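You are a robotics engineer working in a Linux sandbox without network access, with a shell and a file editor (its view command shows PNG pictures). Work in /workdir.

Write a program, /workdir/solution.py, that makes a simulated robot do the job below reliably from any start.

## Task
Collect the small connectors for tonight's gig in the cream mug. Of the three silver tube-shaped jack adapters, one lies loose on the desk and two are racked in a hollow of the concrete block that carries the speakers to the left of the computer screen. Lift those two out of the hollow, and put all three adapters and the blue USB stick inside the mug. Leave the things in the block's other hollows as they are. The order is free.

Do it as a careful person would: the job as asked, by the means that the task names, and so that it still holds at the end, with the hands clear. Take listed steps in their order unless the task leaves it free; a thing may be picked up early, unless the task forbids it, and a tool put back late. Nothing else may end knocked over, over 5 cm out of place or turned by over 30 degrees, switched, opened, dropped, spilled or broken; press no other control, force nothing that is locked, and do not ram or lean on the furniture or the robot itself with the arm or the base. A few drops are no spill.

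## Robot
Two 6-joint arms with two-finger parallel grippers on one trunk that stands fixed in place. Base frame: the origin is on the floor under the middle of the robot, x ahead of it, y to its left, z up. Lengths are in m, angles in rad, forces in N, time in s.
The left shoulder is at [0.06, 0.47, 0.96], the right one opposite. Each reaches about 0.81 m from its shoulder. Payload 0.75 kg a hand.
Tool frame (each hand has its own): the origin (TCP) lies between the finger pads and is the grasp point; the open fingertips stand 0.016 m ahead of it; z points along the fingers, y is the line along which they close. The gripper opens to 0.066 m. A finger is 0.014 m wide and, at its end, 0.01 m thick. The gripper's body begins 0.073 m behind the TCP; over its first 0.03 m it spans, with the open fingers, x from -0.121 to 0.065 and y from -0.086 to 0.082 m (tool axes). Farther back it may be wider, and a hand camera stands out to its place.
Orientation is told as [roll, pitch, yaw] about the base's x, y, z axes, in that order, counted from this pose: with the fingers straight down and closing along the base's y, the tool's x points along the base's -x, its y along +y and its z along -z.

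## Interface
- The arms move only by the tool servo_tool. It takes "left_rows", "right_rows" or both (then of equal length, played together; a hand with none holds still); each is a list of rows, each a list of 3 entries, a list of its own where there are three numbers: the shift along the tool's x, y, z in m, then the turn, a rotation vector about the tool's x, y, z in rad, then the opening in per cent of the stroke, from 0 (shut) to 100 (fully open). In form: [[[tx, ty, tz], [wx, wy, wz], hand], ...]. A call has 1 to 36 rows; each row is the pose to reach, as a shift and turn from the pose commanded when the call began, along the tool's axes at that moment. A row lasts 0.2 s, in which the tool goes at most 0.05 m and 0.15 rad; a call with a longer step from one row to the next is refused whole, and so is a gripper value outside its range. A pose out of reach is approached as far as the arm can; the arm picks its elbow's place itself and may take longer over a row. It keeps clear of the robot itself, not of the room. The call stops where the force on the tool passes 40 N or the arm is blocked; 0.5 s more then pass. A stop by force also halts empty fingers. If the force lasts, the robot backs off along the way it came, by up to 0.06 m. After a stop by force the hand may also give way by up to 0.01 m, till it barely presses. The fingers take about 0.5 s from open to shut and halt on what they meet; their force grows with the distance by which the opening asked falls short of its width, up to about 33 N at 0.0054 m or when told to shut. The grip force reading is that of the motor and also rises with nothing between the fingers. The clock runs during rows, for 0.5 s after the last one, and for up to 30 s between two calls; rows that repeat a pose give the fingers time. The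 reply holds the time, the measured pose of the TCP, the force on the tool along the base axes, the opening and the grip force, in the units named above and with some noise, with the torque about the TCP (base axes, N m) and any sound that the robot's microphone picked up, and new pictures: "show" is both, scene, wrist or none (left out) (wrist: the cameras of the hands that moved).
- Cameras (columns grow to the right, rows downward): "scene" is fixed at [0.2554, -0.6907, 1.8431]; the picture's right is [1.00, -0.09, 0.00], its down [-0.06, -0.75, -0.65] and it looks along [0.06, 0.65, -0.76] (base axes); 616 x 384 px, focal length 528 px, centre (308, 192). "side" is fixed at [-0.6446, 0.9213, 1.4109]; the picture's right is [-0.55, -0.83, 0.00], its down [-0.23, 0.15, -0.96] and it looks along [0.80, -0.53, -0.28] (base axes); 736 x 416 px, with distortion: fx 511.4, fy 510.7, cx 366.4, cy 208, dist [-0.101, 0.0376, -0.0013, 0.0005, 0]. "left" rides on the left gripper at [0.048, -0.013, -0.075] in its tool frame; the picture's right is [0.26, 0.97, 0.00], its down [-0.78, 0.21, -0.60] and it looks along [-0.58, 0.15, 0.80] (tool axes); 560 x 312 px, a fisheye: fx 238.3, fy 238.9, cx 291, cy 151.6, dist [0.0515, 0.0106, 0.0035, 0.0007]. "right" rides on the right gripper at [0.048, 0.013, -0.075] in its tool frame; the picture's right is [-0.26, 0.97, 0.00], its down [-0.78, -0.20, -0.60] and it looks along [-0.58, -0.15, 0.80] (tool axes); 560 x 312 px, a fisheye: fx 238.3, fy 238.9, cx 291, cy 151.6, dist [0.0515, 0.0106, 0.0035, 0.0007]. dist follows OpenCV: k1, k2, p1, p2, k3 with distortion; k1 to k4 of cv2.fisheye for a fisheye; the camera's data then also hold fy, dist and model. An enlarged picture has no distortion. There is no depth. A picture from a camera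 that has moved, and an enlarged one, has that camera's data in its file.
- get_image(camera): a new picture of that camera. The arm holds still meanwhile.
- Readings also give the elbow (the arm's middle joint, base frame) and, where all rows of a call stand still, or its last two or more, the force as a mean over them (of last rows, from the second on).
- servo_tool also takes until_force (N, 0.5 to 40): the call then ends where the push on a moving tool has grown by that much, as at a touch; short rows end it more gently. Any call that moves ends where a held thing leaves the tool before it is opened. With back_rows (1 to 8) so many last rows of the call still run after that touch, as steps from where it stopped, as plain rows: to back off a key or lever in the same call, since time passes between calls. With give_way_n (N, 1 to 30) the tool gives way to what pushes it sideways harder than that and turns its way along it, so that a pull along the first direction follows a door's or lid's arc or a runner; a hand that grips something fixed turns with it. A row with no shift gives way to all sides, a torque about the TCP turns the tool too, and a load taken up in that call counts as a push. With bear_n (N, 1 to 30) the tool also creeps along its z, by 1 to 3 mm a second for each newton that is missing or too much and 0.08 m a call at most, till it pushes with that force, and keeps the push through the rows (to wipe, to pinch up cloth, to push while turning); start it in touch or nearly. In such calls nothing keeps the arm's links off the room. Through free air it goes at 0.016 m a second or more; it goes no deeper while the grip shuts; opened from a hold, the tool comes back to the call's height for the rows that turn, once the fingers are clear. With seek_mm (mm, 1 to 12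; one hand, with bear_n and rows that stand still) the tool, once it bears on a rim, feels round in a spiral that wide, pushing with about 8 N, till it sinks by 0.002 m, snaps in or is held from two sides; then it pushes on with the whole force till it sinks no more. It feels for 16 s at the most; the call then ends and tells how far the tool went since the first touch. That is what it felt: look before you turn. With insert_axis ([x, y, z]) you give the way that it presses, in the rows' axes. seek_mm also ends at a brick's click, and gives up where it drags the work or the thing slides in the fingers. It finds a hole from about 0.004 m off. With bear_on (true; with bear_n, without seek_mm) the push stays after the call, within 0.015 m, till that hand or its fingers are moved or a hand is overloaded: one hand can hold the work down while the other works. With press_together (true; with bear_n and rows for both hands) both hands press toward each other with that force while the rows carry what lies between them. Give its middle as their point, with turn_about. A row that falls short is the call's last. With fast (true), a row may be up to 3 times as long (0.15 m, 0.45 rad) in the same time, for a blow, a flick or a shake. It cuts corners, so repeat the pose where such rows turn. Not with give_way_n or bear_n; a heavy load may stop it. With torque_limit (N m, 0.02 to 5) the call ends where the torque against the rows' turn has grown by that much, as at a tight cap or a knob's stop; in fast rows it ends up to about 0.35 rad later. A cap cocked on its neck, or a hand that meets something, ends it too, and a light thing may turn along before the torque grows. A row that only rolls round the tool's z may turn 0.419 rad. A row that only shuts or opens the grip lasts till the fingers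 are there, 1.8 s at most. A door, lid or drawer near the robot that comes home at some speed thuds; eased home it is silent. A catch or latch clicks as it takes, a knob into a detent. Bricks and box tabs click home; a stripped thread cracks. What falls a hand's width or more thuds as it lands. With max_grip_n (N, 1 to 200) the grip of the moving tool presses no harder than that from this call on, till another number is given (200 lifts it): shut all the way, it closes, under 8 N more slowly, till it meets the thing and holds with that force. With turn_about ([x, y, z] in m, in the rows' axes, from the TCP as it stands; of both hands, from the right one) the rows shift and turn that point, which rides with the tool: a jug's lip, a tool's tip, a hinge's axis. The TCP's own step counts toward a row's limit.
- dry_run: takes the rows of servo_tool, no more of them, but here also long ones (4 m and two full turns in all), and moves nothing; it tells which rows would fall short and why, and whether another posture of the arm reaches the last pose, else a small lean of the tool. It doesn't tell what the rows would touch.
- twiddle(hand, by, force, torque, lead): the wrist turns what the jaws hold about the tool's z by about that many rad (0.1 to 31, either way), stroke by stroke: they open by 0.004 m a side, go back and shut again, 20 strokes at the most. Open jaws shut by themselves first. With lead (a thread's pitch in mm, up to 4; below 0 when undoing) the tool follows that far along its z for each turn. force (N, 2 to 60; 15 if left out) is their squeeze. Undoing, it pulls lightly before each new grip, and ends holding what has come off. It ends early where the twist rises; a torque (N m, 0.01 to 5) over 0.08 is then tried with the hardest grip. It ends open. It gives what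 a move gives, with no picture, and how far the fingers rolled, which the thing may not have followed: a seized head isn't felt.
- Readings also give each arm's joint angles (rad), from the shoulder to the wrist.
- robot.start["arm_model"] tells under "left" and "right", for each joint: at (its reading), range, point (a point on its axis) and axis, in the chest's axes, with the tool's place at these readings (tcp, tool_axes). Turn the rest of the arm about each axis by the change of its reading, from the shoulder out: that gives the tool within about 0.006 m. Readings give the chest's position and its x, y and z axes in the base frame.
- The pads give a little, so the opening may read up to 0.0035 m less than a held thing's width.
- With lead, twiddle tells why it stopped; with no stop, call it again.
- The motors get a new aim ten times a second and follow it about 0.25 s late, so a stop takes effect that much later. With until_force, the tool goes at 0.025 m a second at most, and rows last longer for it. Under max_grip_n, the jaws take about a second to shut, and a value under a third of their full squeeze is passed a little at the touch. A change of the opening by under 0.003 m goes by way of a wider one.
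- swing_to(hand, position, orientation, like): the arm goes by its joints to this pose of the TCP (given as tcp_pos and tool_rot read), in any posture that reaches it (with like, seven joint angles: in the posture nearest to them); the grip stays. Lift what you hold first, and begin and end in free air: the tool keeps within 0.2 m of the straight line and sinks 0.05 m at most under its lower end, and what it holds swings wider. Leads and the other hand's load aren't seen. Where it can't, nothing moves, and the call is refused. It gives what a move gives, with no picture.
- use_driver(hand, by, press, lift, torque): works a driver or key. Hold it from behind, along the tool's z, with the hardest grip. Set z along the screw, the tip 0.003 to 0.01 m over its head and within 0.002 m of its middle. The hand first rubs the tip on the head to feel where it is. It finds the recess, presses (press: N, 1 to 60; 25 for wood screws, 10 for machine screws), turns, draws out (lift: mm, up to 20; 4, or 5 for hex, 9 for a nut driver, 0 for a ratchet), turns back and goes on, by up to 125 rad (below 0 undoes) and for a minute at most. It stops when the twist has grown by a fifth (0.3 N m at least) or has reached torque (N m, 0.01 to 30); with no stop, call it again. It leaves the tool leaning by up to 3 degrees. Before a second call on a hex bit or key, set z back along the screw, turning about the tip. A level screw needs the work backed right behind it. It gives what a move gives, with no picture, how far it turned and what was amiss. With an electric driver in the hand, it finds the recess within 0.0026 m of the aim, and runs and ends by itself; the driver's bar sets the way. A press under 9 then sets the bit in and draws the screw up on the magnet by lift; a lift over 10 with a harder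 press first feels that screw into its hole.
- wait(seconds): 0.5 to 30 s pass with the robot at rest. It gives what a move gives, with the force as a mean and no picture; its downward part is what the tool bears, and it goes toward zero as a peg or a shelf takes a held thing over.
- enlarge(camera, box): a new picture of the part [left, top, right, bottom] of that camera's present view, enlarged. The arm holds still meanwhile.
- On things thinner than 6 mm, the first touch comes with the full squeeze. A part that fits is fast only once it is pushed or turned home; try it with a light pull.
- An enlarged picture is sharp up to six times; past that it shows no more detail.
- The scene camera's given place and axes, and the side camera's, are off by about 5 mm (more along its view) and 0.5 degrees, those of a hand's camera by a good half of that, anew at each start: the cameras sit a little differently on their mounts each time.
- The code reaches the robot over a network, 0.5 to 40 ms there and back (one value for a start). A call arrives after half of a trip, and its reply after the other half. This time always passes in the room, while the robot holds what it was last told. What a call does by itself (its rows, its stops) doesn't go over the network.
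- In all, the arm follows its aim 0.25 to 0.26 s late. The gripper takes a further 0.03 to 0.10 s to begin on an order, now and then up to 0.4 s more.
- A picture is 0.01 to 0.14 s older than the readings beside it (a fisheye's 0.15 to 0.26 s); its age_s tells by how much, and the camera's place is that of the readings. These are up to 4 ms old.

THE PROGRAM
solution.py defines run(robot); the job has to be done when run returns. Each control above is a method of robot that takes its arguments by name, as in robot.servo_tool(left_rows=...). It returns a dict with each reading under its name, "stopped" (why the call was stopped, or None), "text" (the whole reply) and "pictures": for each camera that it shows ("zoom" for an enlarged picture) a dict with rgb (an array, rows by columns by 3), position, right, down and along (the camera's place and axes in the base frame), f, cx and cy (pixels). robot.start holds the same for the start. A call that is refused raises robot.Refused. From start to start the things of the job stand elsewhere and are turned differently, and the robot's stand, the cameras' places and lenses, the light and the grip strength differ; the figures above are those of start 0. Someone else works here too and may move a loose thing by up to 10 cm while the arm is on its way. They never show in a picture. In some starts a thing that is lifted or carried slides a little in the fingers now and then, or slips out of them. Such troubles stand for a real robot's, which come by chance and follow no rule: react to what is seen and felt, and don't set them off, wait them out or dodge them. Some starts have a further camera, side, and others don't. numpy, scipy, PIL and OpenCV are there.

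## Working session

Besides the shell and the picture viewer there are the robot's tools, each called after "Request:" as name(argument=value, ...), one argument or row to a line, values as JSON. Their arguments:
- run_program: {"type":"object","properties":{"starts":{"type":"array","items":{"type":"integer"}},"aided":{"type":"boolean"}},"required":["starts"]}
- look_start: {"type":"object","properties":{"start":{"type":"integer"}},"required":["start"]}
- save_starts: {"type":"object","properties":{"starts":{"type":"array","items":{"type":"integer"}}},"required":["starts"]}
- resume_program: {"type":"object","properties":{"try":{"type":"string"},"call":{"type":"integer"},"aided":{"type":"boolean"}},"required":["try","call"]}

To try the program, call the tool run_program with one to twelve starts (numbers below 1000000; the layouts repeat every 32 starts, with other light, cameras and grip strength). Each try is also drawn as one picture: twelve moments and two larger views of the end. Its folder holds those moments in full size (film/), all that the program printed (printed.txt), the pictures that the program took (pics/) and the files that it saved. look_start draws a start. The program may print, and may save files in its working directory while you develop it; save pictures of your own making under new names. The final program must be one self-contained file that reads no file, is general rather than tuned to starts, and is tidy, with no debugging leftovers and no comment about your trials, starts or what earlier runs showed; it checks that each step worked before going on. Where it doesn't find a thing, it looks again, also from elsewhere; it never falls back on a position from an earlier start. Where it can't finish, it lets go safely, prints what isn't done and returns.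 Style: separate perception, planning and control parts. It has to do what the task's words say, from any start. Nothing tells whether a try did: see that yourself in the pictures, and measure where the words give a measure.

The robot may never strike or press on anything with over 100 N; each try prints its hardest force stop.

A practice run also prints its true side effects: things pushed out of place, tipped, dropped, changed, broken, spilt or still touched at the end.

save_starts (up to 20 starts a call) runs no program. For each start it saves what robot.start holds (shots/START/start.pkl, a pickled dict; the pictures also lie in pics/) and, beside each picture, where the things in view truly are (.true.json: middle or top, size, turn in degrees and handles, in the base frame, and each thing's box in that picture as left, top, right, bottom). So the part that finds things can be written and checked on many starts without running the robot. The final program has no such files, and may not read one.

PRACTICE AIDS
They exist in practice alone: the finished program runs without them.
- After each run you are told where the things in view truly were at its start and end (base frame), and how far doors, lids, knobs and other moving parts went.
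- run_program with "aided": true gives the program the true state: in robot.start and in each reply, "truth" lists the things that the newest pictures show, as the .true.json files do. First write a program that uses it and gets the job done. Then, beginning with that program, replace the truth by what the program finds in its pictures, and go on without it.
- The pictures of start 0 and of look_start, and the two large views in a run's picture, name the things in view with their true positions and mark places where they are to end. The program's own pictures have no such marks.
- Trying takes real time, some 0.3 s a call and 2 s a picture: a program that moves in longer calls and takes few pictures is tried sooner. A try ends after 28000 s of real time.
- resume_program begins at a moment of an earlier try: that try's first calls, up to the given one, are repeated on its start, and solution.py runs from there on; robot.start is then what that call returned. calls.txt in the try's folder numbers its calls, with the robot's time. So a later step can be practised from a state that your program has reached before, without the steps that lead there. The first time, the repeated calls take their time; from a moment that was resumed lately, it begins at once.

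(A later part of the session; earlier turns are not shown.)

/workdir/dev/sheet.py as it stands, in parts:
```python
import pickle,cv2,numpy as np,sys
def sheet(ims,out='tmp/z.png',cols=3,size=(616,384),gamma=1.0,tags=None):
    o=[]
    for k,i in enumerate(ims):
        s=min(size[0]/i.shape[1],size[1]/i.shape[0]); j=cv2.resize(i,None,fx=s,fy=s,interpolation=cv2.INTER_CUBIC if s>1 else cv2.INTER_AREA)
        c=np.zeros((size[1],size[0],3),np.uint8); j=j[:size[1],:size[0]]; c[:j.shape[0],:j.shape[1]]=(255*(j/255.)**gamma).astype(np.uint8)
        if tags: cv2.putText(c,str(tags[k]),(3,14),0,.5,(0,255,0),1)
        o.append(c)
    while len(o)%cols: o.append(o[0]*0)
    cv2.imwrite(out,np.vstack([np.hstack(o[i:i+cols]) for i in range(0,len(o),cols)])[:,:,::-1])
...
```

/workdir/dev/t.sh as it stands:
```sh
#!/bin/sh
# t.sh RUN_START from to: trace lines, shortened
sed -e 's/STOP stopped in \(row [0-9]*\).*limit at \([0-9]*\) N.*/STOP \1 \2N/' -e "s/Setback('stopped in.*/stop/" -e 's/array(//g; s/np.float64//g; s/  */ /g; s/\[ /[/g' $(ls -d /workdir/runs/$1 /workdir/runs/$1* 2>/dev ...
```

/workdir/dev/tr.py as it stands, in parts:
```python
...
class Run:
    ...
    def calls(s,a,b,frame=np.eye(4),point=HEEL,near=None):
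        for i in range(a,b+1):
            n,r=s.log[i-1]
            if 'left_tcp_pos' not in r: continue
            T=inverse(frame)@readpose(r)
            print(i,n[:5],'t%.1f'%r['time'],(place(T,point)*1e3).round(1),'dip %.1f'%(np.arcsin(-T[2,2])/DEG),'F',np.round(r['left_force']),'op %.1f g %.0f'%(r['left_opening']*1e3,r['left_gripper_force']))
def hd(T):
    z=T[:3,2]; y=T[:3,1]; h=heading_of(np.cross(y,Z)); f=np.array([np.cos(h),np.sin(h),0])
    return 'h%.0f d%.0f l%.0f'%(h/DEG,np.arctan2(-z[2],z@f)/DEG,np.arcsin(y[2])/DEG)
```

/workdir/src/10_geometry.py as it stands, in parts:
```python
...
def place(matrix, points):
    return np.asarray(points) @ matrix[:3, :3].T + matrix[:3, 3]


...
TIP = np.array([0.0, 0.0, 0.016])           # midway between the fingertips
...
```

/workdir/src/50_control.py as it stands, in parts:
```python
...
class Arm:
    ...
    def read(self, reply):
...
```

```bash
cd /workdir; cat src/30_desk.py; dev/t.sh 043_start225 170 360 170
```

```text
# --- the things on the desk --------------------------------------------------

def top_view(view, middle, reach, cell):
    """The picture laid on a level plane: the places, their colours and which of them it shows."""
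    steps = span(-reach, reach, cell)
    places = (middle + lattice(steps, steps, [0])).reshape(len(steps), -1, 3)
    pixels = view.pixels(places)
    return places, view.colours(pixels), view.shows(pixels)


def coolness(colours):
    """Blue against red. The wood of the desk is the warmest thing, in light and in shade."""
    return np.log((colours[..., 2] + 10) / (colours[..., 0] + 10))


def ramp(values, low, high):
    return np.clip((values - low) / (high - low), 0, 1).astype(np.float32)


def mean_under(kernel, values, seen, least=0.6):
    """The mean of the seen values under a kernel; it sinks where too few are seen."""
    kernel = (kernel / kernel.sum()).astype(np.float32)
    sums = cv2.filter2D(np.dstack([values * seen, seen]).astype(np.float32), -1, kernel, borderType=cv2.BORDER_CONSTANT)
    return sums[..., 0] / np.maximum(sums[..., 1], least)


def narrow_parts(image, width):
    """What rises above its surroundings in an image and is less than so many cells wide."""
    size = int(width / 2) * 2 + 1
    return image - cv2.morphologyEx(image, cv2.MORPH_OPEN, np.ones((size, size), np.uint8))


def busyness(colours, seen, cell):
    """The relative change of colour per millimetre at the edges round each cell."""
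    slopes = np.gradient(cv2.GaussianBlur(np.log(colours + 10), (0, 0), 0.0004 / cell), 1000 * cell, axis=(0, 1))
    steepness = np.sqrt(np.square(slopes).sum(0).mean(-1)) * cv2.erode(seen.astype(np.uint8), None)
    disc = cv2.getStructuringElement(cv2.MORPH_ELLIPSE, (int(0.009 / cell) | 1,) * 2)
    return cv2.morphologyEx(steepness, cv2.MORPH_CLOSE, disc)


def creaminess(colours, wood):
    return ramp(coolness(colours) - wood, 0.25, 0.6) * ramp(colours[..., 1], 90, 190) * (colours[..., 0] > colours[..., 2])


def connector_looks(shape, colours, seen, cell, known):
    """For each cell of a top view, how like a body, a plug and the bare desk it looks.

    Where the thing is known to be, a paler blue will do for the stick, since glare washes
    it out, and sharp edges will do for an adapter, since it mirrors the desk.
    """
    cool = coolness(colours)
    wood = np.percentile(cool[seen], 10)
    smooth = cv2.GaussianBlur(np.where(seen, cool, 2), (0, 0), 0.001 / cell)
    ground = smooth - narrow_parts(smooth, 0.026 / cell)
    blue = ramp(cool - wood, 0.6, 1.0) if known and shape.blue else ramp(cool - wood, 1.2, 1.6)
    odd = ramp(cool - ground, 0.1, 0.35)
    bare = 1 - np.maximum(odd, ramp(ground - wood, 0.45, 0.7))
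    if shape.blue:
        dark = ramp(narrow_parts(-np.log(colours[..., 1] + 10), 0.04 / cell), 0.3, 0.7)
        return blue, (odd + dark) / 2 * (1 - blue), bare
    other = np.maximum(blue, ramp(cool - wood, 0.4, 0.7) * ramp(colours[..., 1], 170, 210))
    other = cv2.dilate(other - narrow_parts(other, 0.004 / cell), np.ones((int(0.004 / cell) | 1,) * 2, np.uint8))
    metal = odd * (1 - other)
    if known:
        busy = ramp(busyness(colours, seen, cell), 0.035, 0.1)
        metal, bare = 0.4 * metal + 0.6 * busy, 0.4 * bare + 0.6 * (1 - busy)
    return metal, metal, bare


def find_connectors(view, shape, around, reach, cell, headings=None, count=1):
    """Connectors that lie within reach of a point of the desk: (merit, connector), best first."""
    known = headings is not None
    headings = headings if known else span(0, 350, 10) * DEG
    margin, middle = 0.044, around + shape.height / 2 * Z
    places, colours, seen = top_view(view, middle, reach + margin, cell)
    if seen.mean() < 0.05:
        return []
    body_look, plug_look, bare = connector_looks(shape, colours, seen, cell, known)
    steps, sight = span(-margin, margin, cell), middle - view.camera[:3, 3]
    rays = lattice(steps, steps, [0]).reshape(len(steps), -1, 1, 3) + np.outer(span(-0.3, 0.3, 0.15) * shape.height, sight / sight[2])
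    merits = []
    for heading in headings:
        local = rays @ turn(heading * Z) + shape.length / 2 * X
        body, plug = (box_distance(local, *box).min(-1) for box in shape.parts())
        thick, thin = mean_under(body < 0, body_look, seen), mean_under((plug < 0) & (body > 0), plug_look, seen)
        fill = 0.85 * thick + 0.15 * thin if shape.blue else np.sqrt(np.maximum(thick * thin, 0))
        outside, (along, across, _) = np.minimum(body, plug), np.moveaxis(local[:, :, 2], -1, 0)
        sides = (along < 0, along > shape.length, across > 0, across < 0)
        taken = [mean_under((outside > 0.002) & (outside < 0.008) & side, 1 - bare, seen, 0.3) for side in sides]
        merits.append(fill - 0.5 * np.mean(taken[2:], 0) - 0.5 * np.max(taken, 0))
    merit, best_heading = np.max(merits, 0), np.argmax(merits, 0)
    merit[np.abs(places - around)[..., :2].max(-1) > reach] = -1
    found = []
    for _ in range(count):
        best = np.unravel_index(merit.argmax(), merit.shape)
        lying = level_pose(places[best], headings[best_heading[best]]) @ pose(-shape.length / 2 * X)
        found.append((merit[best], Connector(shape, lying)))
        merit[np.linalg.norm(places - places[best], axis=-1) < 0.04] = -1
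    return found


def grain_heading(view, connector):
    """The connector's heading, from the way that its edges and glints run."""
    places, colours, seen = top_view(view, connector.middle(), 0.032, 0.0005)
    local = place(inverse(connector.pose), places)
    near = np.min([box_distance(local, *box) for box in connector.shape.parts()], 0) < 0.003
    near &= cv2.erode(seen.astype(np.uint8), np.ones((7, 7), np.uint8)) > 0
    slope_x, slope_y = np.gradient(cv2.GaussianBlur(np.log(colours + 10), (0, 0), 1), axis=(0, 1))
    rough = heading_of(connector.pose[:3, 0])
    slopes = ((slope_y - 1j * slope_x) * np.exp(-1j * rough))[near]
    return rough + np.angle((slopes ** 2)[np.abs(slopes.imag) < 0.6 * np.abs(slopes.real)].sum()) / 2


def find_again(view, shape, around, reach, heading):
    """A connector whose place and heading are roughly known, found closely: (merit, connector)."""
    for _, rough in find_connectors(view, shape, around, reach, 0.0007, heading + span(-20, 20, 8) * DEG):
        foot = rough.middle() - shape.height / 2 * Z
        return find_connectors(view, shape, foot, 0.006, 0.0007, [grain_heading(view, rough)])[0]
    return 0, None


def with_plug(view, stick):
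    """The stick, turned end for end if the outline of its plug shows better that way."""
    _, (low, high) = stick.shape.parts()
    corners = [(low[0] + 0.003, low[1], high[2]), (high[0], low[1], high[2]), high, (low[0] + 0.003, high[1], high[2])]
    sides = [np.linspace(*ends, 8)[1:-1] for ends in zip(corners, corners[1:])]
    shifts = lattice(span(-0.005, 0.005, 0.0005), span(-0.003, 0.003, 0.0005), [0])
    gap = max(1.0, 0.0006 * view.focal[0] / np.linalg.norm(stick.middle() - view.camera[:3, 3]))

    def support(option):
        curves = [view.pixels(place(option.pose, side + shifts[:, None])) for side in sides]
        return np.prod([edge_support(view, [curve], gap) for curve in curves], 0).max()

    return max(stick, Connector(stick.shape, stick.pose @ level_pose(low[0] * X, np.pi)), key=support)


def mug_edges(camera):
    """The edge of a mug's bore and its silhouette, as a camera sees them; all in the mug's frame."""
    facing, half = heading_of(camera), np.arccos(min(MUG_RADIUS / np.hypot(*camera[:2]), 1))

    def arc(radius, height, first, last):
        angle = facing + np.linspace(first, last, int(abs(last - first) / 0.13) + 2)
        return np.column_stack([radius * np.cos(angle), radius * np.sin(angle), height + 0 * angle])

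    lip = MUG_HEIGHT - 0.002
    top, foot = arc(MUG_RADIUS, lip, half, 2 * np.pi - half), arc(MUG_RADIUS, 0.003, -half, half)
    wall = [foot, np.linspace(top[-1], foot[0], 10), np.linspace(foot[-1], top[0], 10)]
    return [arc(MUG_BORE, lip, 2 * np.pi, 0), top] + (wall if half > 0.7 else [])


def fit_mug(view, guess):
    """The mug's pose from its edges, and the merit of the fit, which sinks if the rim is hidden."""
    camera, rim = place(inverse(guess), view.camera[:3, 3]), pose(MUG_HEIGHT * Z)
    edges = mug_edges(camera)

    def outline(view, change):
        return [view.pixels(place(guess @ rim @ nudge(np.r_[change, 0]) @ inverse(rim), edge)) for edge in edges]

    reaches = np.array([0.006, 0.005, 0.0035, 0.0025, 0.0015, 0.001]) / np.linalg.norm(camera - MUG_HEIGHT * Z)
    change, merit = fit_outline([view], outline, [0.008, 0.008, 0.012, 0.04, 0.04], reaches, rising_step)
    return shifted(guess, change[:3]), merit * min(view.shows(outline(view, change)[0]).mean() / 0.5, 1)


def find_mug(view, around, reach, slack=0.016):
    """The upright mug within reach of a point of the desk, whose level may be off by slack, and the fit's merit."""
    cell, fits = 0.0015, []
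    steps = span(-0.048, 0.048, cell)
    radius = np.hypot(*np.meshgrid(steps, steps))
    above = max(view.camera[2, 3] - around[2] - MUG_HEIGHT, 0.05)
    for rise in np.linspace(-slack, slack, int(20 * slack / above) + 2):
        places, colours, seen = top_view(view, around + (MUG_HEIGHT + rise) * Z, reach + 0.048, cell)
        if seen.mean() < 0.05:
            continue
        cream = creaminess(colours, np.percentile(coolness(colours[seen]), 10))
        rim, outside, inside = (mean_under((radius > low) & (radius < high), cream, seen) for low, high in
                                ((MUG_BORE, MUG_RADIUS), (MUG_RADIUS + 0.002, 0.047), (0.026, MUG_BORE - 0.002)))
        score = (rim - 0.5 * (outside + inside)) * (np.abs(places - around)[..., :2].max(-1) <= reach)
        best = np.unravel_index(score.argmax(), score.shape)
        fits.append(fit_mug(view, pose(places[best] - MUG_HEIGHT * Z)))
    return max(fits, key=lambda fit: fit[1], default=(None, 0))


def with_handle(view, mug):
    """The mug's pose, turned to where the picture shows its handle or cannot show it."""
    body = np.vstack([circle(MUG_RADIUS + 0.002, height) for height in (0, MUG_HEIGHT)])
    covered = np.zeros(view.rgb.shape[:2], np.uint8)
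    cv2.fillConvexPoly(covered, cv2.convexHull(view.pixels(place(mug, body)).astype(np.int32)), 255)
    turned = [level_pose(mug[:3, 3], heading) for heading in np.arange(0, 360, 3) * DEG]
    pixels = view.pixels(np.array([place(option, HANDLE_LOOP) for option in turned]))
    seen, colours = view.shows(pixels) & (view.colours(pixels, covered) == 0), view.colours(pixels)
    cream = creaminess(colours, np.percentile(coolness(colours), 10))
    score = np.where(seen, cream, 0.3).mean(1)
    return turned[np.argmax(sum(np.roll(score, shift) for shift in range(-2, 3)))]
176 fetch_loose jack adapter
176 search jack adapter
179 find_mug p47 ([467.3, 56.3, 801.8]), 0.78) 0.3s
179 find_connectors p47 0.44[465.6 38.6 807.9] h-20 0.23[417.6 -64.9 807.9] h-80 0.17[693.6 202.1 807.9] h110 4.2s
179 fetch_loose USB stick
179 search USB stick
182 find_mug p48 ([467.4, 56.4, 801.9]), 0.78) 0.4s
182 find_connectors p48 0.69[594.6 91.1 807.9] h10 3.7s
183 find_connectors p49 0.78[593.6 90.1 807.9] h0 1.7s
183 plan_desk_grasp p49 h165 d115 l8 tip [27.9 0.7 2.6] op 40 gap 11 2.4s
187 find_again p50 0.83[598.1 77.2 807.9] h4 0.6s
187 find_mug p50 ([468.2, 47.2, 800.7]), 0.78) 0.4s
187 plan_desk_grasp p50 h165 d111 l16 tip [19.2 2.3 6.1] op 40 gap 11 5.3s
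189 find_again p51 0.85[595.7 77.5 807.9] h5 1.0s
189 find_mug p51 ([468.9, 47. , 801.2]), 0.83) 0.7s
194 find_again p52 0.85[596.4 76.1 807.9] h5 0.8s
198 find_again p53 0.84[596.4 75.4 807.9] h5 0.8s
208 touch_down p53 795.8 F [-21. 15. 7.]
209 find_again p54 0.79[596.1 70.2 800.3] h10 0.7s
216 touch_down p54 805.0 F [-2. 0. 5.]
217 find_again p55 0.74[598.8 73.7 809.5] h4 0.6s
223 touch_down p55 810.5 F [-5. 6. 4.]
224 find_again p56 0.64[601.3 75.3 815. ] h7 0.6s
226 touch_down p56 812.4 F [-1. 1. 5.]
229 EXC in grip Setback('the fingers did not get the USB stick')
230 fetch_loose USB stick
230 search USB stick
234 find_mug p57 ([468.2, 56.1, 801.4]), 0.82) 0.4s
234 find_connectors p57 0.67[594.6 91.1 807.6] h10 3.7s
235 find_connectors p58 0.79[593.6 89.1 807.6] h0 1.7s
235 plan_desk_grasp p58 h165 d115 l8 tip [27.9 0.7 2.6] op 40 gap 11 3.5s
238 find_again p59 0.83[598.1 76.9 807.6] h5 0.9s
238 find_mug p59 ([470.4, 47.6, 802.7]), 0.72) 0.6s
238 plan_desk_grasp p59 h165 d111 l16 tip [19.2 2.3 6.1] op 40 gap 9 8.0s
240 find_again p60 0.85[597.1 76.5 807.6] h6 1.0s
240 find_mug p60 ([469.1, 46.7, 802.2]), 0.84) 0.6s
243 find_again p61 0.86[597.1 75.8 807.6] h5 0.8s
247 find_again p62 0.85[597.1 73.7 807.6] h5 0.7s
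260 touch_down p62 795.9 F [-16. 12. 5.]
261 find_again p63 0.78[596. 69.4 800.4] h8 0.6s
268 touch_down p63 796.1 F [-18. 14. 4.]
269 find_again p64 0.76[596.4 70.5 800.6] h8 0.7s
272 touch_down p64 795.4 F [16. -10. 10.]
275 EXC in grip Setback('the fingers did not get the USB stick')
276 fetch_loose USB stick
276 search USB stick
279 find_mug p65 ([471.8, 52.5, 801.6]), 0.8) 0.5s
279 find_connectors p65 0.69[594.6 73.1 808.1] h-10 3.6s
280 find_connectors p66 0.80[593.6 72.1 808.1] h-10 1.7s
280 plan_desk_grasp p66 h165 d115 l4 tip [28.8 0.1 0.5] op 40 gap 3 8.3s
283 find_again p67 0.84[597.4 58.5 808.1] h-11 0.9s
283 find_mug p67 ([466.7, 41.2, 795.9]), 0.54) 0.7s
283 plan_desk_grasp p67 h165 d115 l4 tip [20.8 0.1 0.5] op 40 gap 8 4.1s
285 find_again p68 0.84[597.1 58.8 808.1] h-9 0.9s
285 find_mug p68 ([472.2, 43.6, 802.4]), 0.83) 0.6s
285 plan_desk_grasp p68 h-15 d65 l-8 tip [19.9 0.7 2.6] op 40 gap 4 7.2s
287 find_again p69 0.84[591.8 62. 808.1] h-9 0.9s
287 find_mug p69 ([499.5, -86.2, 816.5]), 0.25) 0.7s
287 EXC in fetch_loose Setback('the hand has no room at the USB stick')
287 fetch_loose USB stick
287 search USB stick
291 find_mug p70 ([471.7, 52.5, 801.6]), 0.8) 0.4s
291 find_connectors p70 0.70[594.6 73.1 808.2] h-10 3.9s
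292 find_connectors p71 0.80[593.6 72.1 808.2] h-10 1.7s
292 plan_desk_grasp p71 h165 d115 l4 tip [28.8 0.1 0.5] op 40 gap 4 8.0s
295 find_again p72 0.84[598.1 59.2 808.2] h-9 0.9s
295 find_mug p72 ([471.8, 42.8, 800.4]), 0.55) 0.6s
295 plan_desk_grasp p72 h165 d120 l8 tip [27.3 0.9 3.1] op 40 gap 4 7.3s
297 find_again p73 0.82[595.7 58.1 808.2] h-10 0.8s
297 find_mug p73 ([471.8, 43.6, 802.6]), 0.65) 0.7s
297 plan_desk_grasp p73 h-15 d65 l-8 tip [19.9 0.7 2.6] op 40 gap 4 7.7s
299 find_again p74 0.84[591.8 61.3 808.2] h-10 0.8s
299 find_mug p74 ([472.5, 41. , 796.3]), 0.1) 0.7s
299 EXC in fetch_loose Setback('the hand has no room at the USB stick')
299 fetch_loose USB stick
299 search USB stick
302 find_mug p75 ([471.7, 52.8, 801.2]), 0.81) 0.5s
302 find_connectors p75 0.70[594.6 73.1 808.3] h-10 3.9s
303 find_connectors p76 0.80[593.6 73.1 808.3] h-10 1.7s
303 plan_desk_grasp p76 h-15 d65 l-4 tip [28.8 0.1 0.5] op 40 gap 4 7.6s
305 find_again p77 0.85[593.2 61.6 808.3] h-10 0.9s
305 find_mug p77 ([473.7, 41.2, 796.9]), 0.29) 0.8s
305 plan_desk_grasp p77 h165 d120 l8 tip [27.6 0.7 2.6] op 32 gap 2 8.1s
307 find_again p78 0.83[596.4 57.7 808.3] h-11 0.8s
307 find_mug p78 ([471.3, 43.1, 801.4]), 0.64) 0.5s
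307 plan_desk_grasp p78 h-15 d65 l-8 tip [19.9 0.7 2.6] op 40 gap 4 7.5s
309 find_again p79 0.83[591.8 61.6 808.3] h-10 0.9s
309 find_mug p79 ([472.9, 41.1, 795.8]), 0.1) 0.7s
309 EXC in fetch_loose Setback('the hand has no room at the USB stick')
309 fetch_racked
309 fetch_loose jack adapter
309 search jack adapter
312 find_mug p80 ([472.1, 52.7, 801.2]), 0.83) 0.5s
312 find_connectors p80 0.47[465.6 37.1 808.9] h-20 0.26[417.6 -58.9 808.9] h-80 0.25[614.1 -99.4 808.9] h90 0.17[693.6 206.6 808.9] h120 3.8s
312 fetch_loose USB stick
312 search USB stick
315 find_mug p81 ([472.1, 52.8, 801.4]), 0.83) 0.4s
315 find_connectors p81 0.70[594.6 73.1 807.6] h-10 3.8s
316 find_connectors p82 0.80[593.6 73.1 807.6] h-10 1.7s
316 plan_desk_grasp p82 h-15 d65 l-4 tip [28.8 0.1 0.5] op 40 gap 3 9.3s
318 find_again p83 0.85[593.9 60.9 807.6] h-9 0.9s
318 find_mug p83 ([473.4, 41.7, 797.3]), 0.29) 0.7s
318 plan_desk_grasp p83 h165 d120 l8 tip [27.6 0.7 2.6] op 32 gap 1 9.0s
320 find_again p84 0.82[595.7 57.7 807.6] h-11 0.8s
320 find_mug p84 ([471.6, 43.3, 802.2]), 0.65) 0.6s
320 plan_desk_grasp p84 h-15 d65 l-8 tip [19.9 0.7 2.6] op 40 gap 3 7.6s
322 find_again p85 0.84[591.8 61.6 807.6] h-9 0.9s
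322 find_mug p85 ([471.4, 43.5, 799.4]), 0.27) 0.8s
326 find_again p86 0.84[591.8 59.5 807.6] h-11 0.7s
328 find_again p87 0.79[589. 58.8 807.6] h-10 0.6s
333 touch_down p87 809.1 F [-21. 16. 3.]
334 find_again p88 0.58[580. 62.1 813.6] h-12 0.6s
343 touch_down p88 809.8 F [-17. 14. 5.]
344 find_again p89 0.59[580.2 62.8 814.3] h-13 0.7s
347 touch_down p89 810.4 F [-3. 4. 6.]
350 EXC in grip Setback('the fingers did not get the USB stick')
351 fetch_loose USB stick
351 search USB stick
354 find_mug p90 ([471.8, 55. , 801.3]), 0.81) 0.5s
354 find_connectors p90 0.70[594.6 73.1 808.1] h-10 3.6s
355 find_connectors p91 0.80[593.6 72.1 808.1] h-10 1.8s
355 plan_desk_grasp p91 h165 d115 l4 tip [28.8 0.1 0.5] op 40 gap 4 7.2s
358 find_again p92 0.84[597.4 59.2 808.1] h-9 0.8s
358 find_mug p92 ([473.2, 45.7, 802.5]), 0.63) 0.6s
358 plan_desk_grasp p92 h-15 d59 l-12 tip [26.3 1.8 5.2] op 40 gap 5 7.4s
360 find_again p93 0.73[590.8 60.9 808.1] h-11 0.7s
360 find_mug p93 ([500.5, -84.8, 812.6]), 0.26) 0.6s
360 plan_desk_grasp p93 h-15 d65 l-8 tip [27.9 0.7 2.6] op 40 gap 4 7.8s
```

```bash
cd /workdir; cat dev/tr.py; ls dev tmp | head -120; dev/t.sh 043_start225 360 480 170; python3 dev/events.py 043 | cut -c1-300
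```

```text
exec(open('/workdir/dev/load.py').read())
class Run:
    def __init__(s,run):
        s.dir=sorted(glob.glob(f'/workdir/runs/{run}*'))[0]; d=pickle.load(open(s.dir+'/data.pkl','rb')); s.pics=d['pics']; s.log=d['log']
    def __getitem__(s,i):
        p=s.pics[i]; h=p['held'] and Connector(STICK if p['held'][0] else ADAPTER,p['held'][1])
        v=View(dict(p,rgb=cv2.imdecode(p['rgb'],1)),p['hand'],p['opening'],p['mount'],h); v.p=p; v.block=p['block']; v.mug=p['mug']; return v
    def calls(s,a,b,frame=np.eye(4),point=HEEL,near=None):
        for i in range(a,b+1):
            n,r=s.log[i-1]
            if 'left_tcp_pos' not in r: continue
            T=inverse(frame)@readpose(r)
            print(i,n[:5],'t%.1f'%r['time'],(place(T,point)*1e3).round(1),'dip %.1f'%(np.arcsin(-T[2,2])/DEG),'F',np.round(r['left_force']),'op %.1f g %.0f'%(r['left_opening']*1e3,r['left_gripper_force']))
def hd(T):
    z=T[:3,2]; y=T[:3,1]; h=heading_of(np.cross(y,Z)); f=np.array([np.cos(h),np.sin(h),0])
    return 'h%.0f d%.0f l%.0f'%(h/DEG,np.arctan2(-z[2],z@f)/DEG,np.arcsin(y[2])/DEG)
dev:
cases.py
dbg.py
drops.py
e1.py
e10.py
e2.py
e3.py
e4.py
e5.py
e6.py
e7.py
e8.py
e9.py
events.py
load.py
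mklab.py
mock.py
mugcases.py
sheet.py
sol020.py
state.py
state.sh
t.sh
tr.py
trace.py
xlib.py
xvis.py

tmp:
30_old.py
a.py
adapter_cases.pkl
b.py
b2.py
b3.py
c.py
cases.pkl
cmds020.pkl
cmp.py
cov.py
d.py
data.pkl
e.py
ed.py
h.py
lab.py
labrun.py
m.py
m2.py
m3.py
m4.py
m5.py
mugres.pkl
newmug.py
o1
o2
replay.py
res.pkl
res0.pkl
scene_a.png
scene_b.png
scene_c.png
scene_d.png
src_c5a
src_c7a
t.py
t2.py
v1.py
z.png
360 find_again p93 0.73[590.8 60.9 808.1] h-11 0.7s
360 find_mug p93 ([500.5, -84.8, 812.6]), 0.26) 0.6s
360 plan_desk_grasp p93 h-15 d65 l-8 tip [27.9 0.7 2.6] op 40 gap 4 7.8s
362 find_again p94 0.84[593.2 60.6 808.1] h-10 0.8s
362 find_mug p94 ([473.3, 42.8, 797.1]), 0.08) 0.7s
366 find_again p95 0.81[590.4 59.9 808.1] h-10 0.6s
370 find_again p96 0.79[589. 57.8 808.1] h-11 0.7s
382 touch_down p96 795.6 F [-10. 8. 6.]
383 find_again p97 0.80[598.6 53. 800.1] h-12 0.7s
390 touch_down p97 795.4 F [-26. 19. 6.]
391 find_again p98 0.79[597.7 52.5 799.9] h-9 0.7s
394 touch_down p98 795.6 F [-5. 5. 7.]
396 grip p98 op 18.5 held [38.7 0.3 -1. 2.5 -153.1 10.6] j[460 33 813] y60 t90 m[466 32 847] y-93 t0 j[446 67 831] y-117 t0 j[474 55 813] y17 t90 u[596 52 805] y-108 t90
396 deliver
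397 plan_release p98 h104 d110 l0 mid [2.2 -9.9 88. ] 0.6s
399 find_mug p99 ([466.9, 53.8, 801.6]), 0.62) 0.3s
399 sight_mug p99 mug [466.9 53.8 801.6] held mid [3.8 -3.7 167.7] j[460 33 813] y60 t90 m[466 32 847] y-93 t0 j[446 67 831] y-117 t0 j[474 55 813] y17 t90 u[471 49 976] 
402 find_mug p100 ([467.3, 53.5, 801.6]), 0.64) 0.3s
402 sight_mug p100 mug [467.3 53.5 801.6] held mid [2.5 -9.8 127.3] j[460 33 813] y60 t90 m[466 32 847] y-93 t0 j[446 67 831] y-117 t0 j[474 55 813] y17 t90 u[470 42 935]
407 fetch_loose USB stick
407 search USB stick
410 find_mug p101 ([471.7, 55.3, 801.6]), 0.83) 0.5s
410 find_connectors p101 3.7s
043_start208 in: jjju moves: 14:m[477 374]>[  7 -70] |
043_start210 in: jjju moves: 191:u[546 120]>[-18  52] 214:u[528 172]>[-1 -6] | 192 USB stick is not where it was')
043_start212 in: jjju moves: |
043_start213 in: j!ju moves: 43:j[614 250]>[71 22] | 61 fingers did not get the jack adapter')
043_start214 in: jjju moves: | 64 SOUND ['heard: thud'] 103 SOUND ['heard: thud']
043_start217 in: j!ju moves: 55:j[714 250]>[58 15] 246:j[734 243]>[-6 -3] | 67 fingers did not get the jack adapter')
043_start219 in: jjju moves: 147:j[474 180]>[ 1 -6] |
043_start225 in: jjju moves: 274:u[597  66]>[ -2 -13] | 229 fingers did not get the USB stick') 275 fingers did not get the USB stick') 287 hand has no room at the USB stick') 299 hand has no room at the USB stick') 309 hand has no room at the USB stick') 350 fingers did not get the USB stick')
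```

```bash
cd /workdir; cat > tmp/a.py <<'E'
exec(open('dev/tr.py').read())
R=Run('043_start225')
ims=[]
for i in (53,54,55,56,63,64,87,88,97):
    v=R[i]; im=np.ascontiguousarray(v.rgb[...,::-1]) if True else None
    im=np.array(v.rgb,np.uint8)[...,::-1].copy()
    cv2.putText(im,'p%d c%d'%(i,v.p['call']),(5,20),0,.6,(0,255,255),2); ims.append(im)
    print(i,v.p['call'],hd(v.hand),(place(v.hand,TIP)*1e3).round(1),'op',round(v.opening*1e3,1),[(t['name'][0],np.round(np.array(t['centre'])*1e3),t['yaw']) for t in v.p['truth'] if t['name']!='jack adapter'])
cv2.imwrite('tmp/z.png',np.vstack([np.hstack(ims[k:k+3]) for k in (0,3,6)]))
R.calls(198,229,point=TIP)
R.calls(260,275,point=TIP)
E
python3 tmp/a.py
```

```text
53 198 h170 d111 l16 [580.7  86.9 838.6] op 40.2 [('m', array([464.,  33., 847.]), -85.0), ('u', array([596.,  70., 804.]), -90.0)]
54 209 h170 d111 l16 [594.4  73.2 806.5] op 40.2 [('m', array([464.,  33., 847.]), -85.0), ('u', array([596.,  70., 804.]), -90.0)]
55 217 h174 d112 l16 [593.8  70.1 815.9] op 40.3 [('m', array([465.,  33., 847.]), -86.0), ('u', array([596.,  70., 804.]), -90.0)]
56 224 h169 d111 l16 [594.   74.5 821.4] op 40.3 [('m', array([465.,  33., 847.]), -86.0), ('u', array([596.,  70., 804.]), -90.0)]
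63 261 h170 d112 l16 [597.2  71.3 806.7] op 40.0 [('m', array([465.,  33., 847.]), -86.0), ('u', array([596.,  70., 804.]), -90.0)]
64 269 h173 d111 l16 [592.5  67.9 806.8] op 39.9 [('m', array([465.,  33., 847.]), -86.0), ('u', array([596.,  70., 804.]), -90.0)]
87 328 h-26 d65 l-8 [577.8  69.6 834.4] op 39.8 [('m', array([466.,  29., 847.]), -93.0), ('u', array([595.,  52., 804.]), -104.0)]
88 334 h-25 d65 l-8 [583.1  60.  816.3] op 39.8 [('m', array([466.,  29., 847.]), -94.0), ('u', array([595.,  52., 804.]), -104.0)]
97 383 h-26 d64 l-8 [596.7  54.7 802.7] op 40.0 [('m', array([466.,  31., 847.]), -94.0), ('u', array([595.,  52., 804.]), -104.0)]
199 servo t397.0 [585.5  82.6 827.7] dip 64.4 F [ 14. -10.   0.] op 40.2 g 0
200 servo t398.5 [586.4  82.6 824.3] dip 64.5 F [-17.  12.   3.] op 40.2 g 0
201 servo t400.1 [588.2  80.5 821.2] dip 64.4 F [-19.  14.   3.] op 40.2 g 0
202 servo t401.4 [589.   78.9 817.9] dip 64.4 F [-19.  14.   3.] op 40.2 g 0
203 servo t402.8 [589.3  79.1 814.4] dip 64.6 F [-18.  14.   2.] op 40.2 g 0
204 servo t404.1 [589.9  77.8 812.7] dip 64.4 F [-19.  13.   2.] op 40.2 g 0
205 servo t405.7 [591.4  75.7 809.4] dip 64.3 F [-16.  12.   3.] op 40.2 g 0
206 servo t407.0 [591.7  75.3 806.7] dip 64.4 F [-19.  15.   3.] op 40.2 g 0
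207 servo t408.6 [593.4  73.5 806.5] dip 64.1 F [-22.  15.   5.] op 40.2 g 0
208 servo t410.2 [594.4  73.2 806.5] dip 64.0 F [-21.  15.   7.] op 40.2 g 0
210 servo t412.5 [591.1  75.  807. ] dip 64.4 F [-5.  2. -2.] op 40.3 g 0
211 servo t414.1 [592.8  73.5 812.5] dip 63.6 F [ 5. -5. -1.] op 40.3 g 0
212 servo t416.0 [587.   73.2 810.3] dip 64.6 F [-8.  6. -3.] op 40.3 g 0
213 servo t417.6 [589.   71.3 814.3] dip 64.1 F [ 3. -4. -1.] op 40.3 g 0
214 servo t419.1 [588.2  72.2 815.1] dip 64.4 F [ 9. -8.  0.] op 40.3 g 0
215 servo t420.7 [590.8  70.6 814.8] dip 64.1 F [-21.  14.   3.] op 40.3 g 0
216 servo t422.2 [593.8  70.1 815.9] dip 63.5 F [-2.  0.  5.] op 40.3 g 0
218 servo t424.5 [591.5  73.2 821. ] dip 63.6 F [-8.  4. -3.] op 40.3 g 0
219 servo t426.6 [591.2  77.2 818.6] dip 64.6 F [ 7. -5. -2.] op 40.3 g 0
220 servo t428.3 [590.8  77.3 821.8] dip 64.3 F [-3.  3. -1.] op 40.3 g 0
221 servo t429.9 [590.8  76.8 822.7] dip 64.4 F [-4.  2. -0.] op 40.3 g 0
222 servo t431.4 [592.8  75.6 822.4] dip 64.2 F [-21.  15.   3.] op 40.3 g 0
223 servo t433.0 [594.   74.5 821.4] dip 63.9 F [-5.  6.  4.] op 40.3 g 0
225 servo t435.0 [593.6  73.9 819.9] dip 63.9 F [-7.  5.  3.] op 29.0 g 0
226 servo t436.6 [596.2  72.2 821.9] dip 63.4 F [-1.  1.  5.] op 29.0 g 0
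227 servo t438.1 [598.7  69.7 821.7] dip 63.1 F [-20.  15.   3.] op 29.0 g 0
228 servo t439.5 [599.2  69.3 822. ] dip 62.8 F [-12.  10.   3.] op 0.0 g 17
229 servo t440.8 [599.9  68.8 821.8] dip 62.6 F [-0.  1.  3.] op 29.2 g 0
260 servo t517.4 [597.2  71.3 806.7] dip 63.8 F [-16.  12.   5.] op 40.0 g 0
262 servo t519.6 [594.5  73.4 810. ] dip 64.1 F [ 1. -2. -1.] op 40.0 g 0
263 servo t521.4 [589.7  75.  810.8] dip 64.6 F [ 8. -5. -2.] op 40.0 g 0
264 servo t523.1 [588.4  73.4 811.2] dip 64.4 F [ 1.  1. -3.] op 40.0 g 0
265 servo t524.6 [587.5  71.7 811.8] dip 64.4 F [ 6. -4. -2.] op 40.0 g 0
266 servo t526.2 [589.1  70.8 809.4] dip 64.2 F [-21.  15.   3.] op 40.0 g 0
267 servo t527.7 [590.   70.2 806.9] dip 64.4 F [-22.  16.   3.] op 39.9 g 0
268 servo t529.3 [592.5  67.9 806.8] dip 64.0 F [-18.  14.   4.] op 39.9 g 0
270 servo t531.4 [594.   66.8 806.4] dip 63.6 F [ 5. -2.  3.] op 29.2 g 0
271 servo t533.0 [597.7  64.7 805.9] dip 63.2 F [-22.  18.   3.] op 29.2 g 0
272 servo t534.5 [599.8  64.  804.9] dip 62.8 F [ 16. -10.  10.] op 28.9 g 0
273 servo t536.1 [604.1  60.8 805.3] dip 62.3 F [-23.  18.   3.] op 29.3 g 0
274 servo t537.4 [606.   60.8 807.8] dip 62.0 F [-3.  4.  6.] op 0.0 g 16
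275 servo t538.8 [605.6  60.6 805.1] dip 61.8 F [ 8. -6.  6.] op 29.0 g 0
```

View /workdir/tmp/z.png

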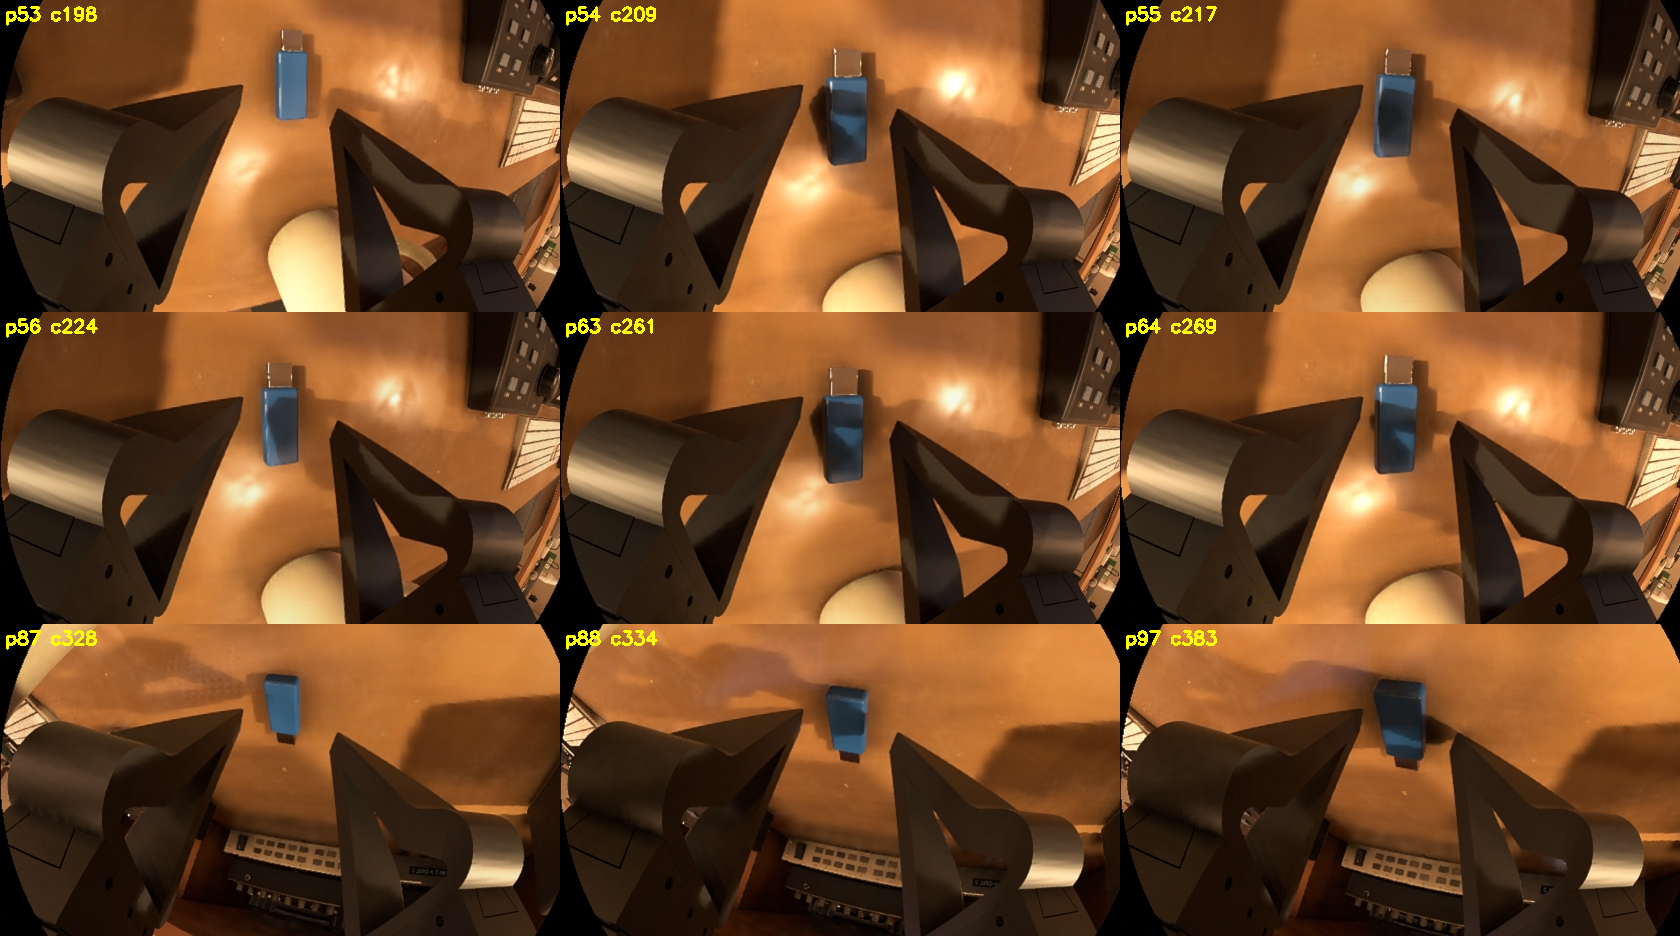

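```bash
cd /workdir; cat tmp/h.py; dev/t.sh 044 0 999 230 | grep -v "steer\|follow" | head -70
```

```text
import sys
exec(open('/workdir/dev/tr.py').read())
R=Run(sys.argv[1]); a,b=int(sys.argv[2]),int(sys.argv[3])
o=[t['centre'] for t in R.log[0][1].get('truth',[]) if t['name']=='jack adapter'] 
o=np.array(eval(sys.argv[4]))
for i in range(a,b):
    n,r=R.log[i-1]
    if n!='servo_tool': continue
    p=[q for q in R.pics if q['call']<=i][-1]; pn=[q for q in R.pics if q['call']>=i][0]
    T=pose(r['left_tcp_pos'],Rotation.from_euler('xyz',r['left_tool_rot']).as_matrix()@FINGERS_DOWN)
    h=p['held'] or pn['held']
    s=''
    for t in r.get('truth',[]):
        if t['name']=='jack adapter' and t['centre'][2]>.95:
            c=(np.array(t['centre'])-o)@turn(28*DEG*Z)+[.0266,.0225,.0065]; s+=' %s y%d t%d'%((c*1e3).round(1),t['yaw']+62,t['tilt'])
    B=inverse(pn['block'] if pn['call']==i else pn['block'])@T
    print(i,'tip',h and (place(B@h[1],.046*X)*1e3).round(1),'mid',h and (place(B@h[1],.024*X)*1e3).round(1),s,np.round(r['left_force']))
1 fetch_racked
1 look_into_hollow
13 find_barrel_faces p5 0.62[61. -30.4 5.9] 0.30[83.3 -24.9 7. ] 0.23[134. -0.4 6.9] j[646 233 1009] y-62 t128 m[480 -59 847] y102 t0 j[772 265 1000] y-62 t90 j[524 130 806] y-90 t90 u[596 70 804] y-90 t90 2.6s
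13 plan_barrel_grasp p5 None 0.3s
13 pull_forward
13 plan_hook_stroke p5 [('h-16 d-4 l0', [81.2, -30. , 19. ])), ('h-16 d-0 l0', [82.2, -30. , 7.5])), ('h-16 d-0 l0', [29.1, -30. , 6.5]))] 0.4s
35 look_into_hollow
46 find_barrel_faces p15 0.59[59.7 -30.6 6.6] 0.27[62.9 -22.6 6.4] 0.25[136.1 -2.1 7. ] j[643 234 1006] y-62 t128 m[480 -59 847] y102 t0 j[772 265 1000] y-62 t90 j[524 130 806] y-90 t90 u[596 70 804] y-90 t90 3.0s
46 plan_barrel_grasp p15 None 0.4s
46 pull_forward
46 plan_hook_stroke p15 [('h-16 d-4 l0', [80.7, -30. , 19. ])), ('h-16 d-0 l0', [82.7, -30. , 7.5])), ('h-16 d-0 l0', [31. , -30. , 6.5]))] 0.5s
63 look_into_hollow
75 find_barrel_faces p24 0.56[61.2 -30.4 6.1] 0.27[60.8 -23. 7. ] 0.24[136.9 -0.8 6.9] j[646 234 1005] y-62 t126 m[480 -59 847] y102 t0 j[771 265 1000] y-62 t90 j[524 130 806] y-90 t90 u[596 70 804] y-90 t90 3.0s
75 plan_barrel_grasp p24 None 0.4s
75 pull_forward
75 plan_hook_stroke p24 [('h-14 d-4 l0', [83.3, -27. , 19. ])), ('h-14 d-0 l0', [84.3, -27. , 7.4])), ('h-14 d-0 l0', [31.1, -27. , 6.4]))] 0.6s
95 look_into_hollow
106 find_barrel_faces p34 0.53[61.7 -32.6 6.3] 0.26[56.3 -23.5 7. ] 0.24[130.9 -2. 7.1] j[644 233 1006] y-61 t126 m[480 -59 847] y102 t0 j[771 264 1000] y-60 t90 j[524 130 806] y-90 t90 u[596 70 804] y-90 t90 3.0s
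106 plan_barrel_grasp p34 None 0.4s
106 pull_forward
106 plan_hook_stroke p34 [('h-16 d-4 l0', [80.8, -30. , 19. ])), ('h-16 d-0 l0', [82.8, -30. , 7.5])), ('h-16 d-0 l0', [29.2, -30. , 6.5]))] 0.6s
131 look_into_hollow
142 find_barrel_faces p44 0.51[61.3 -33.1 6.1] 0.25[63.4 -23.1 5.8] 0.24[139.7 -1.9 7. ] j[646 234 1009] y-62 t126 m[480 -59 847] y102 t0 j[770 264 1000] y-60 t90 j[524 130 806] y-90 t90 u[596 70 804] y-90 t90 2.9s
142 plan_barrel_grasp p44 None 0.4s
142 pull_forward
142 plan_hook_stroke p44 [('h-16 d-4 l0', [79.5, -33. , 19. ])), ('h-18 d-0 l0', [80.5, -33. , 7.4])), ('h-18 d-0 l0', [27.1, -33. , 6.4]))] 0.6s
165 look_into_hollow
176 find_barrel_faces p54 0.50[58.2 -32. 6.1] 0.28[123.4 -28.9 6. ] 0.25[136.9 -1.4 7.1] j[644 235 1005] y-80 t126 m[480 -59 847] y102 t0 j[768 264 1000] y-60 t90 j[524 130 806] y-90 t90 u[596 70 804] y-90 t90 2.9s
176 plan_barrel_grasp p54 None 0.4s
176 pull_forward
176 plan_hook_stroke p54 [('h-12 d-4 l0', [85., -25., 19.])), ('h-12 d-0 l0', [86. , -25. , 7.4])), ('h-12 d-0 l0', [35.8, -25. , 6.4]))] 0.6s
199 look_into_hollow
210 find_barrel_faces p64 0.45[62.8 -34.1 5.8] 0.28[136.2 -1.8 6.8] 0.27[65.9 -29. 7.1] j[645 235 1006] y-80 t126 m[480 -59 847] y102 t0 j[768 263 1000] y-58 t90 j[524 130 806] y-90 t90 u[596 70 804] y-90 t90 2.9s
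210 plan_barrel_grasp p64 None 0.3s
210 pull_forward
210 plan_hook_stroke p64 [('h-14 d-4 l0', [83.1, -28. , 19. ])), ('h-14 d-0 l0', [85.1, -28. , 7.4])), ('h-14 d-0 l0', [30.3, -28. , 6.4]))] 0.6s
231 look_into_hollow
242 find_barrel_faces p74 0.50[14.2 -33.8 6.4] 0.26[127.7 -1.3 6. ] 0.24[11.1 -25.9 6. ] j[642 233 1005] y-81 t126 m[480 -59 847] y102 t0 j[728 240 1000] y-62 t90 j[524 130 806] y-90 t90 u[596 70 804] y-90 t90 2.8s
242 plan_barrel_grasp p74 None 0.3s
242 pull_forward
242 plan_hook_stroke p74 [('h-2 d-0 l0', [37.7, -30. , 19. ])), ('h-2 d-0 l0', [37.7, -30. , 7.4])), ('h-2 d-0 l0', [12.9, -30. , 6.4]))] 0.4s
258 look_into_hollow
269 find_barrel_faces p83 0.58[-7.3 -34.1 6.6] 0.28[127.1 -1.4 6.9] 0.25[34.3 -31.9 6. ] j[644 234 1005] y-82 t129 m[480 -59 847] y102 t0 j[708 230 1000] y-62 t90 j[524 130 806] y-90 t90 u[596 70 804] y-90 t90 3.0s
269 plan_barrel_grasp p83 h-6 d6 l0 heel [-1.3 -34.1 3.8] op 24 gap 3.0 0.3s
269 deliver
270 plan_release p83 h-52 d50 l0 mid [5.6 -7. 67. ] 0.6s
272 find_mug p84 ([482.3, -65.5, 801.1]), 0.6) 0.6s
272 sight_mug p84 mug [482.3 -65.5 801.1] held mid [-12.2 20.5 164. ] j[467 -52 969] y-171 t158 m[480 -59 847] y102 t0 j[708 230 1000] y-62 t90 j[524 130 806] y-90 t90 u[596 70 804] y-90 t90
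276 find_mug p85 ([484.3, -67.8, 800.7]), 0.66) 0.5s
276 sight_mug p85 mug [484.3 -67.8 800.7] held mid [3.8 -3.5 126.8] j[484 -78 931] y-172 t158 m[480 -59 847] y102 t0 j[708 230 1000] y-62 t90 j[524 130 806] y-90 t90 u[596 70 804] y-90 t90
284 fetch_racked
284 look_into_hollow
296 find_barrel_faces p92 0.55[-6.2 -34.4 7.2] 0.26[-2.5 -28.3 6.8] 0.23[116. -14.3 5.7] j[483 -87 813] y-151 t90 m[480 -59 847] y102 t0 j[708 230 1000] y-62 t90 j[524 130 806] y-90 t90 u[596 70 804] y-90 t90 3.0s
296 plan_barrel_grasp p92 h-4 d-0 l0 heel [-0.2 -34.4 3.8] op 24 gap 3.0 0.3s
296 plan_barrel_grasp p92 h-4 d-0 l0 heel [-0.2 -34.4 3.8] op 24 gap 3.0 0.2s
296 take_barrel
312 grip p95 op 11.8 held [2.9 0. 10.1 0.1 -90. 0.1] j[483 -87 813] y-151 t90 m[480 -59 847] y102 t0 j[709 230 1000] y-63 t90 j[524 130 806] y-90 t90 u[596 70 804] y-90 t90
312 deliver
314 plan_release p95 h-52 d50 l0 mid [6. -7.6 69.5] 0.6s
316 find_mug p96 ([482.6, -65.6, 801.4]), 0.58) 0.6s
316 sight_mug p96 mug [482.6 -65.6 801.4] held mid [-12.3 18.4 161.5] j[483 -87 813] y-151 t90 m[480 -59 847] y102 t0 j[465 -53 967] y-121 t140 j[524 130 806] y-90 t90 u[596 70 804] y-90 t90
319 find_mug p97 ([483.9, -67.3, 800.4]), 0.62) 0.5s
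319 sight_mug p97 mug [483.9 -67.3 800.4] held mid [4.1 -5.6 127.1] j[483 -87 813] y-151 t90 m[480 -59 847] y102 t0 j[483 -78 932] y-120 t139 j[524 130 806] y-90 t90 u[596 70 804] y-90 t90
```

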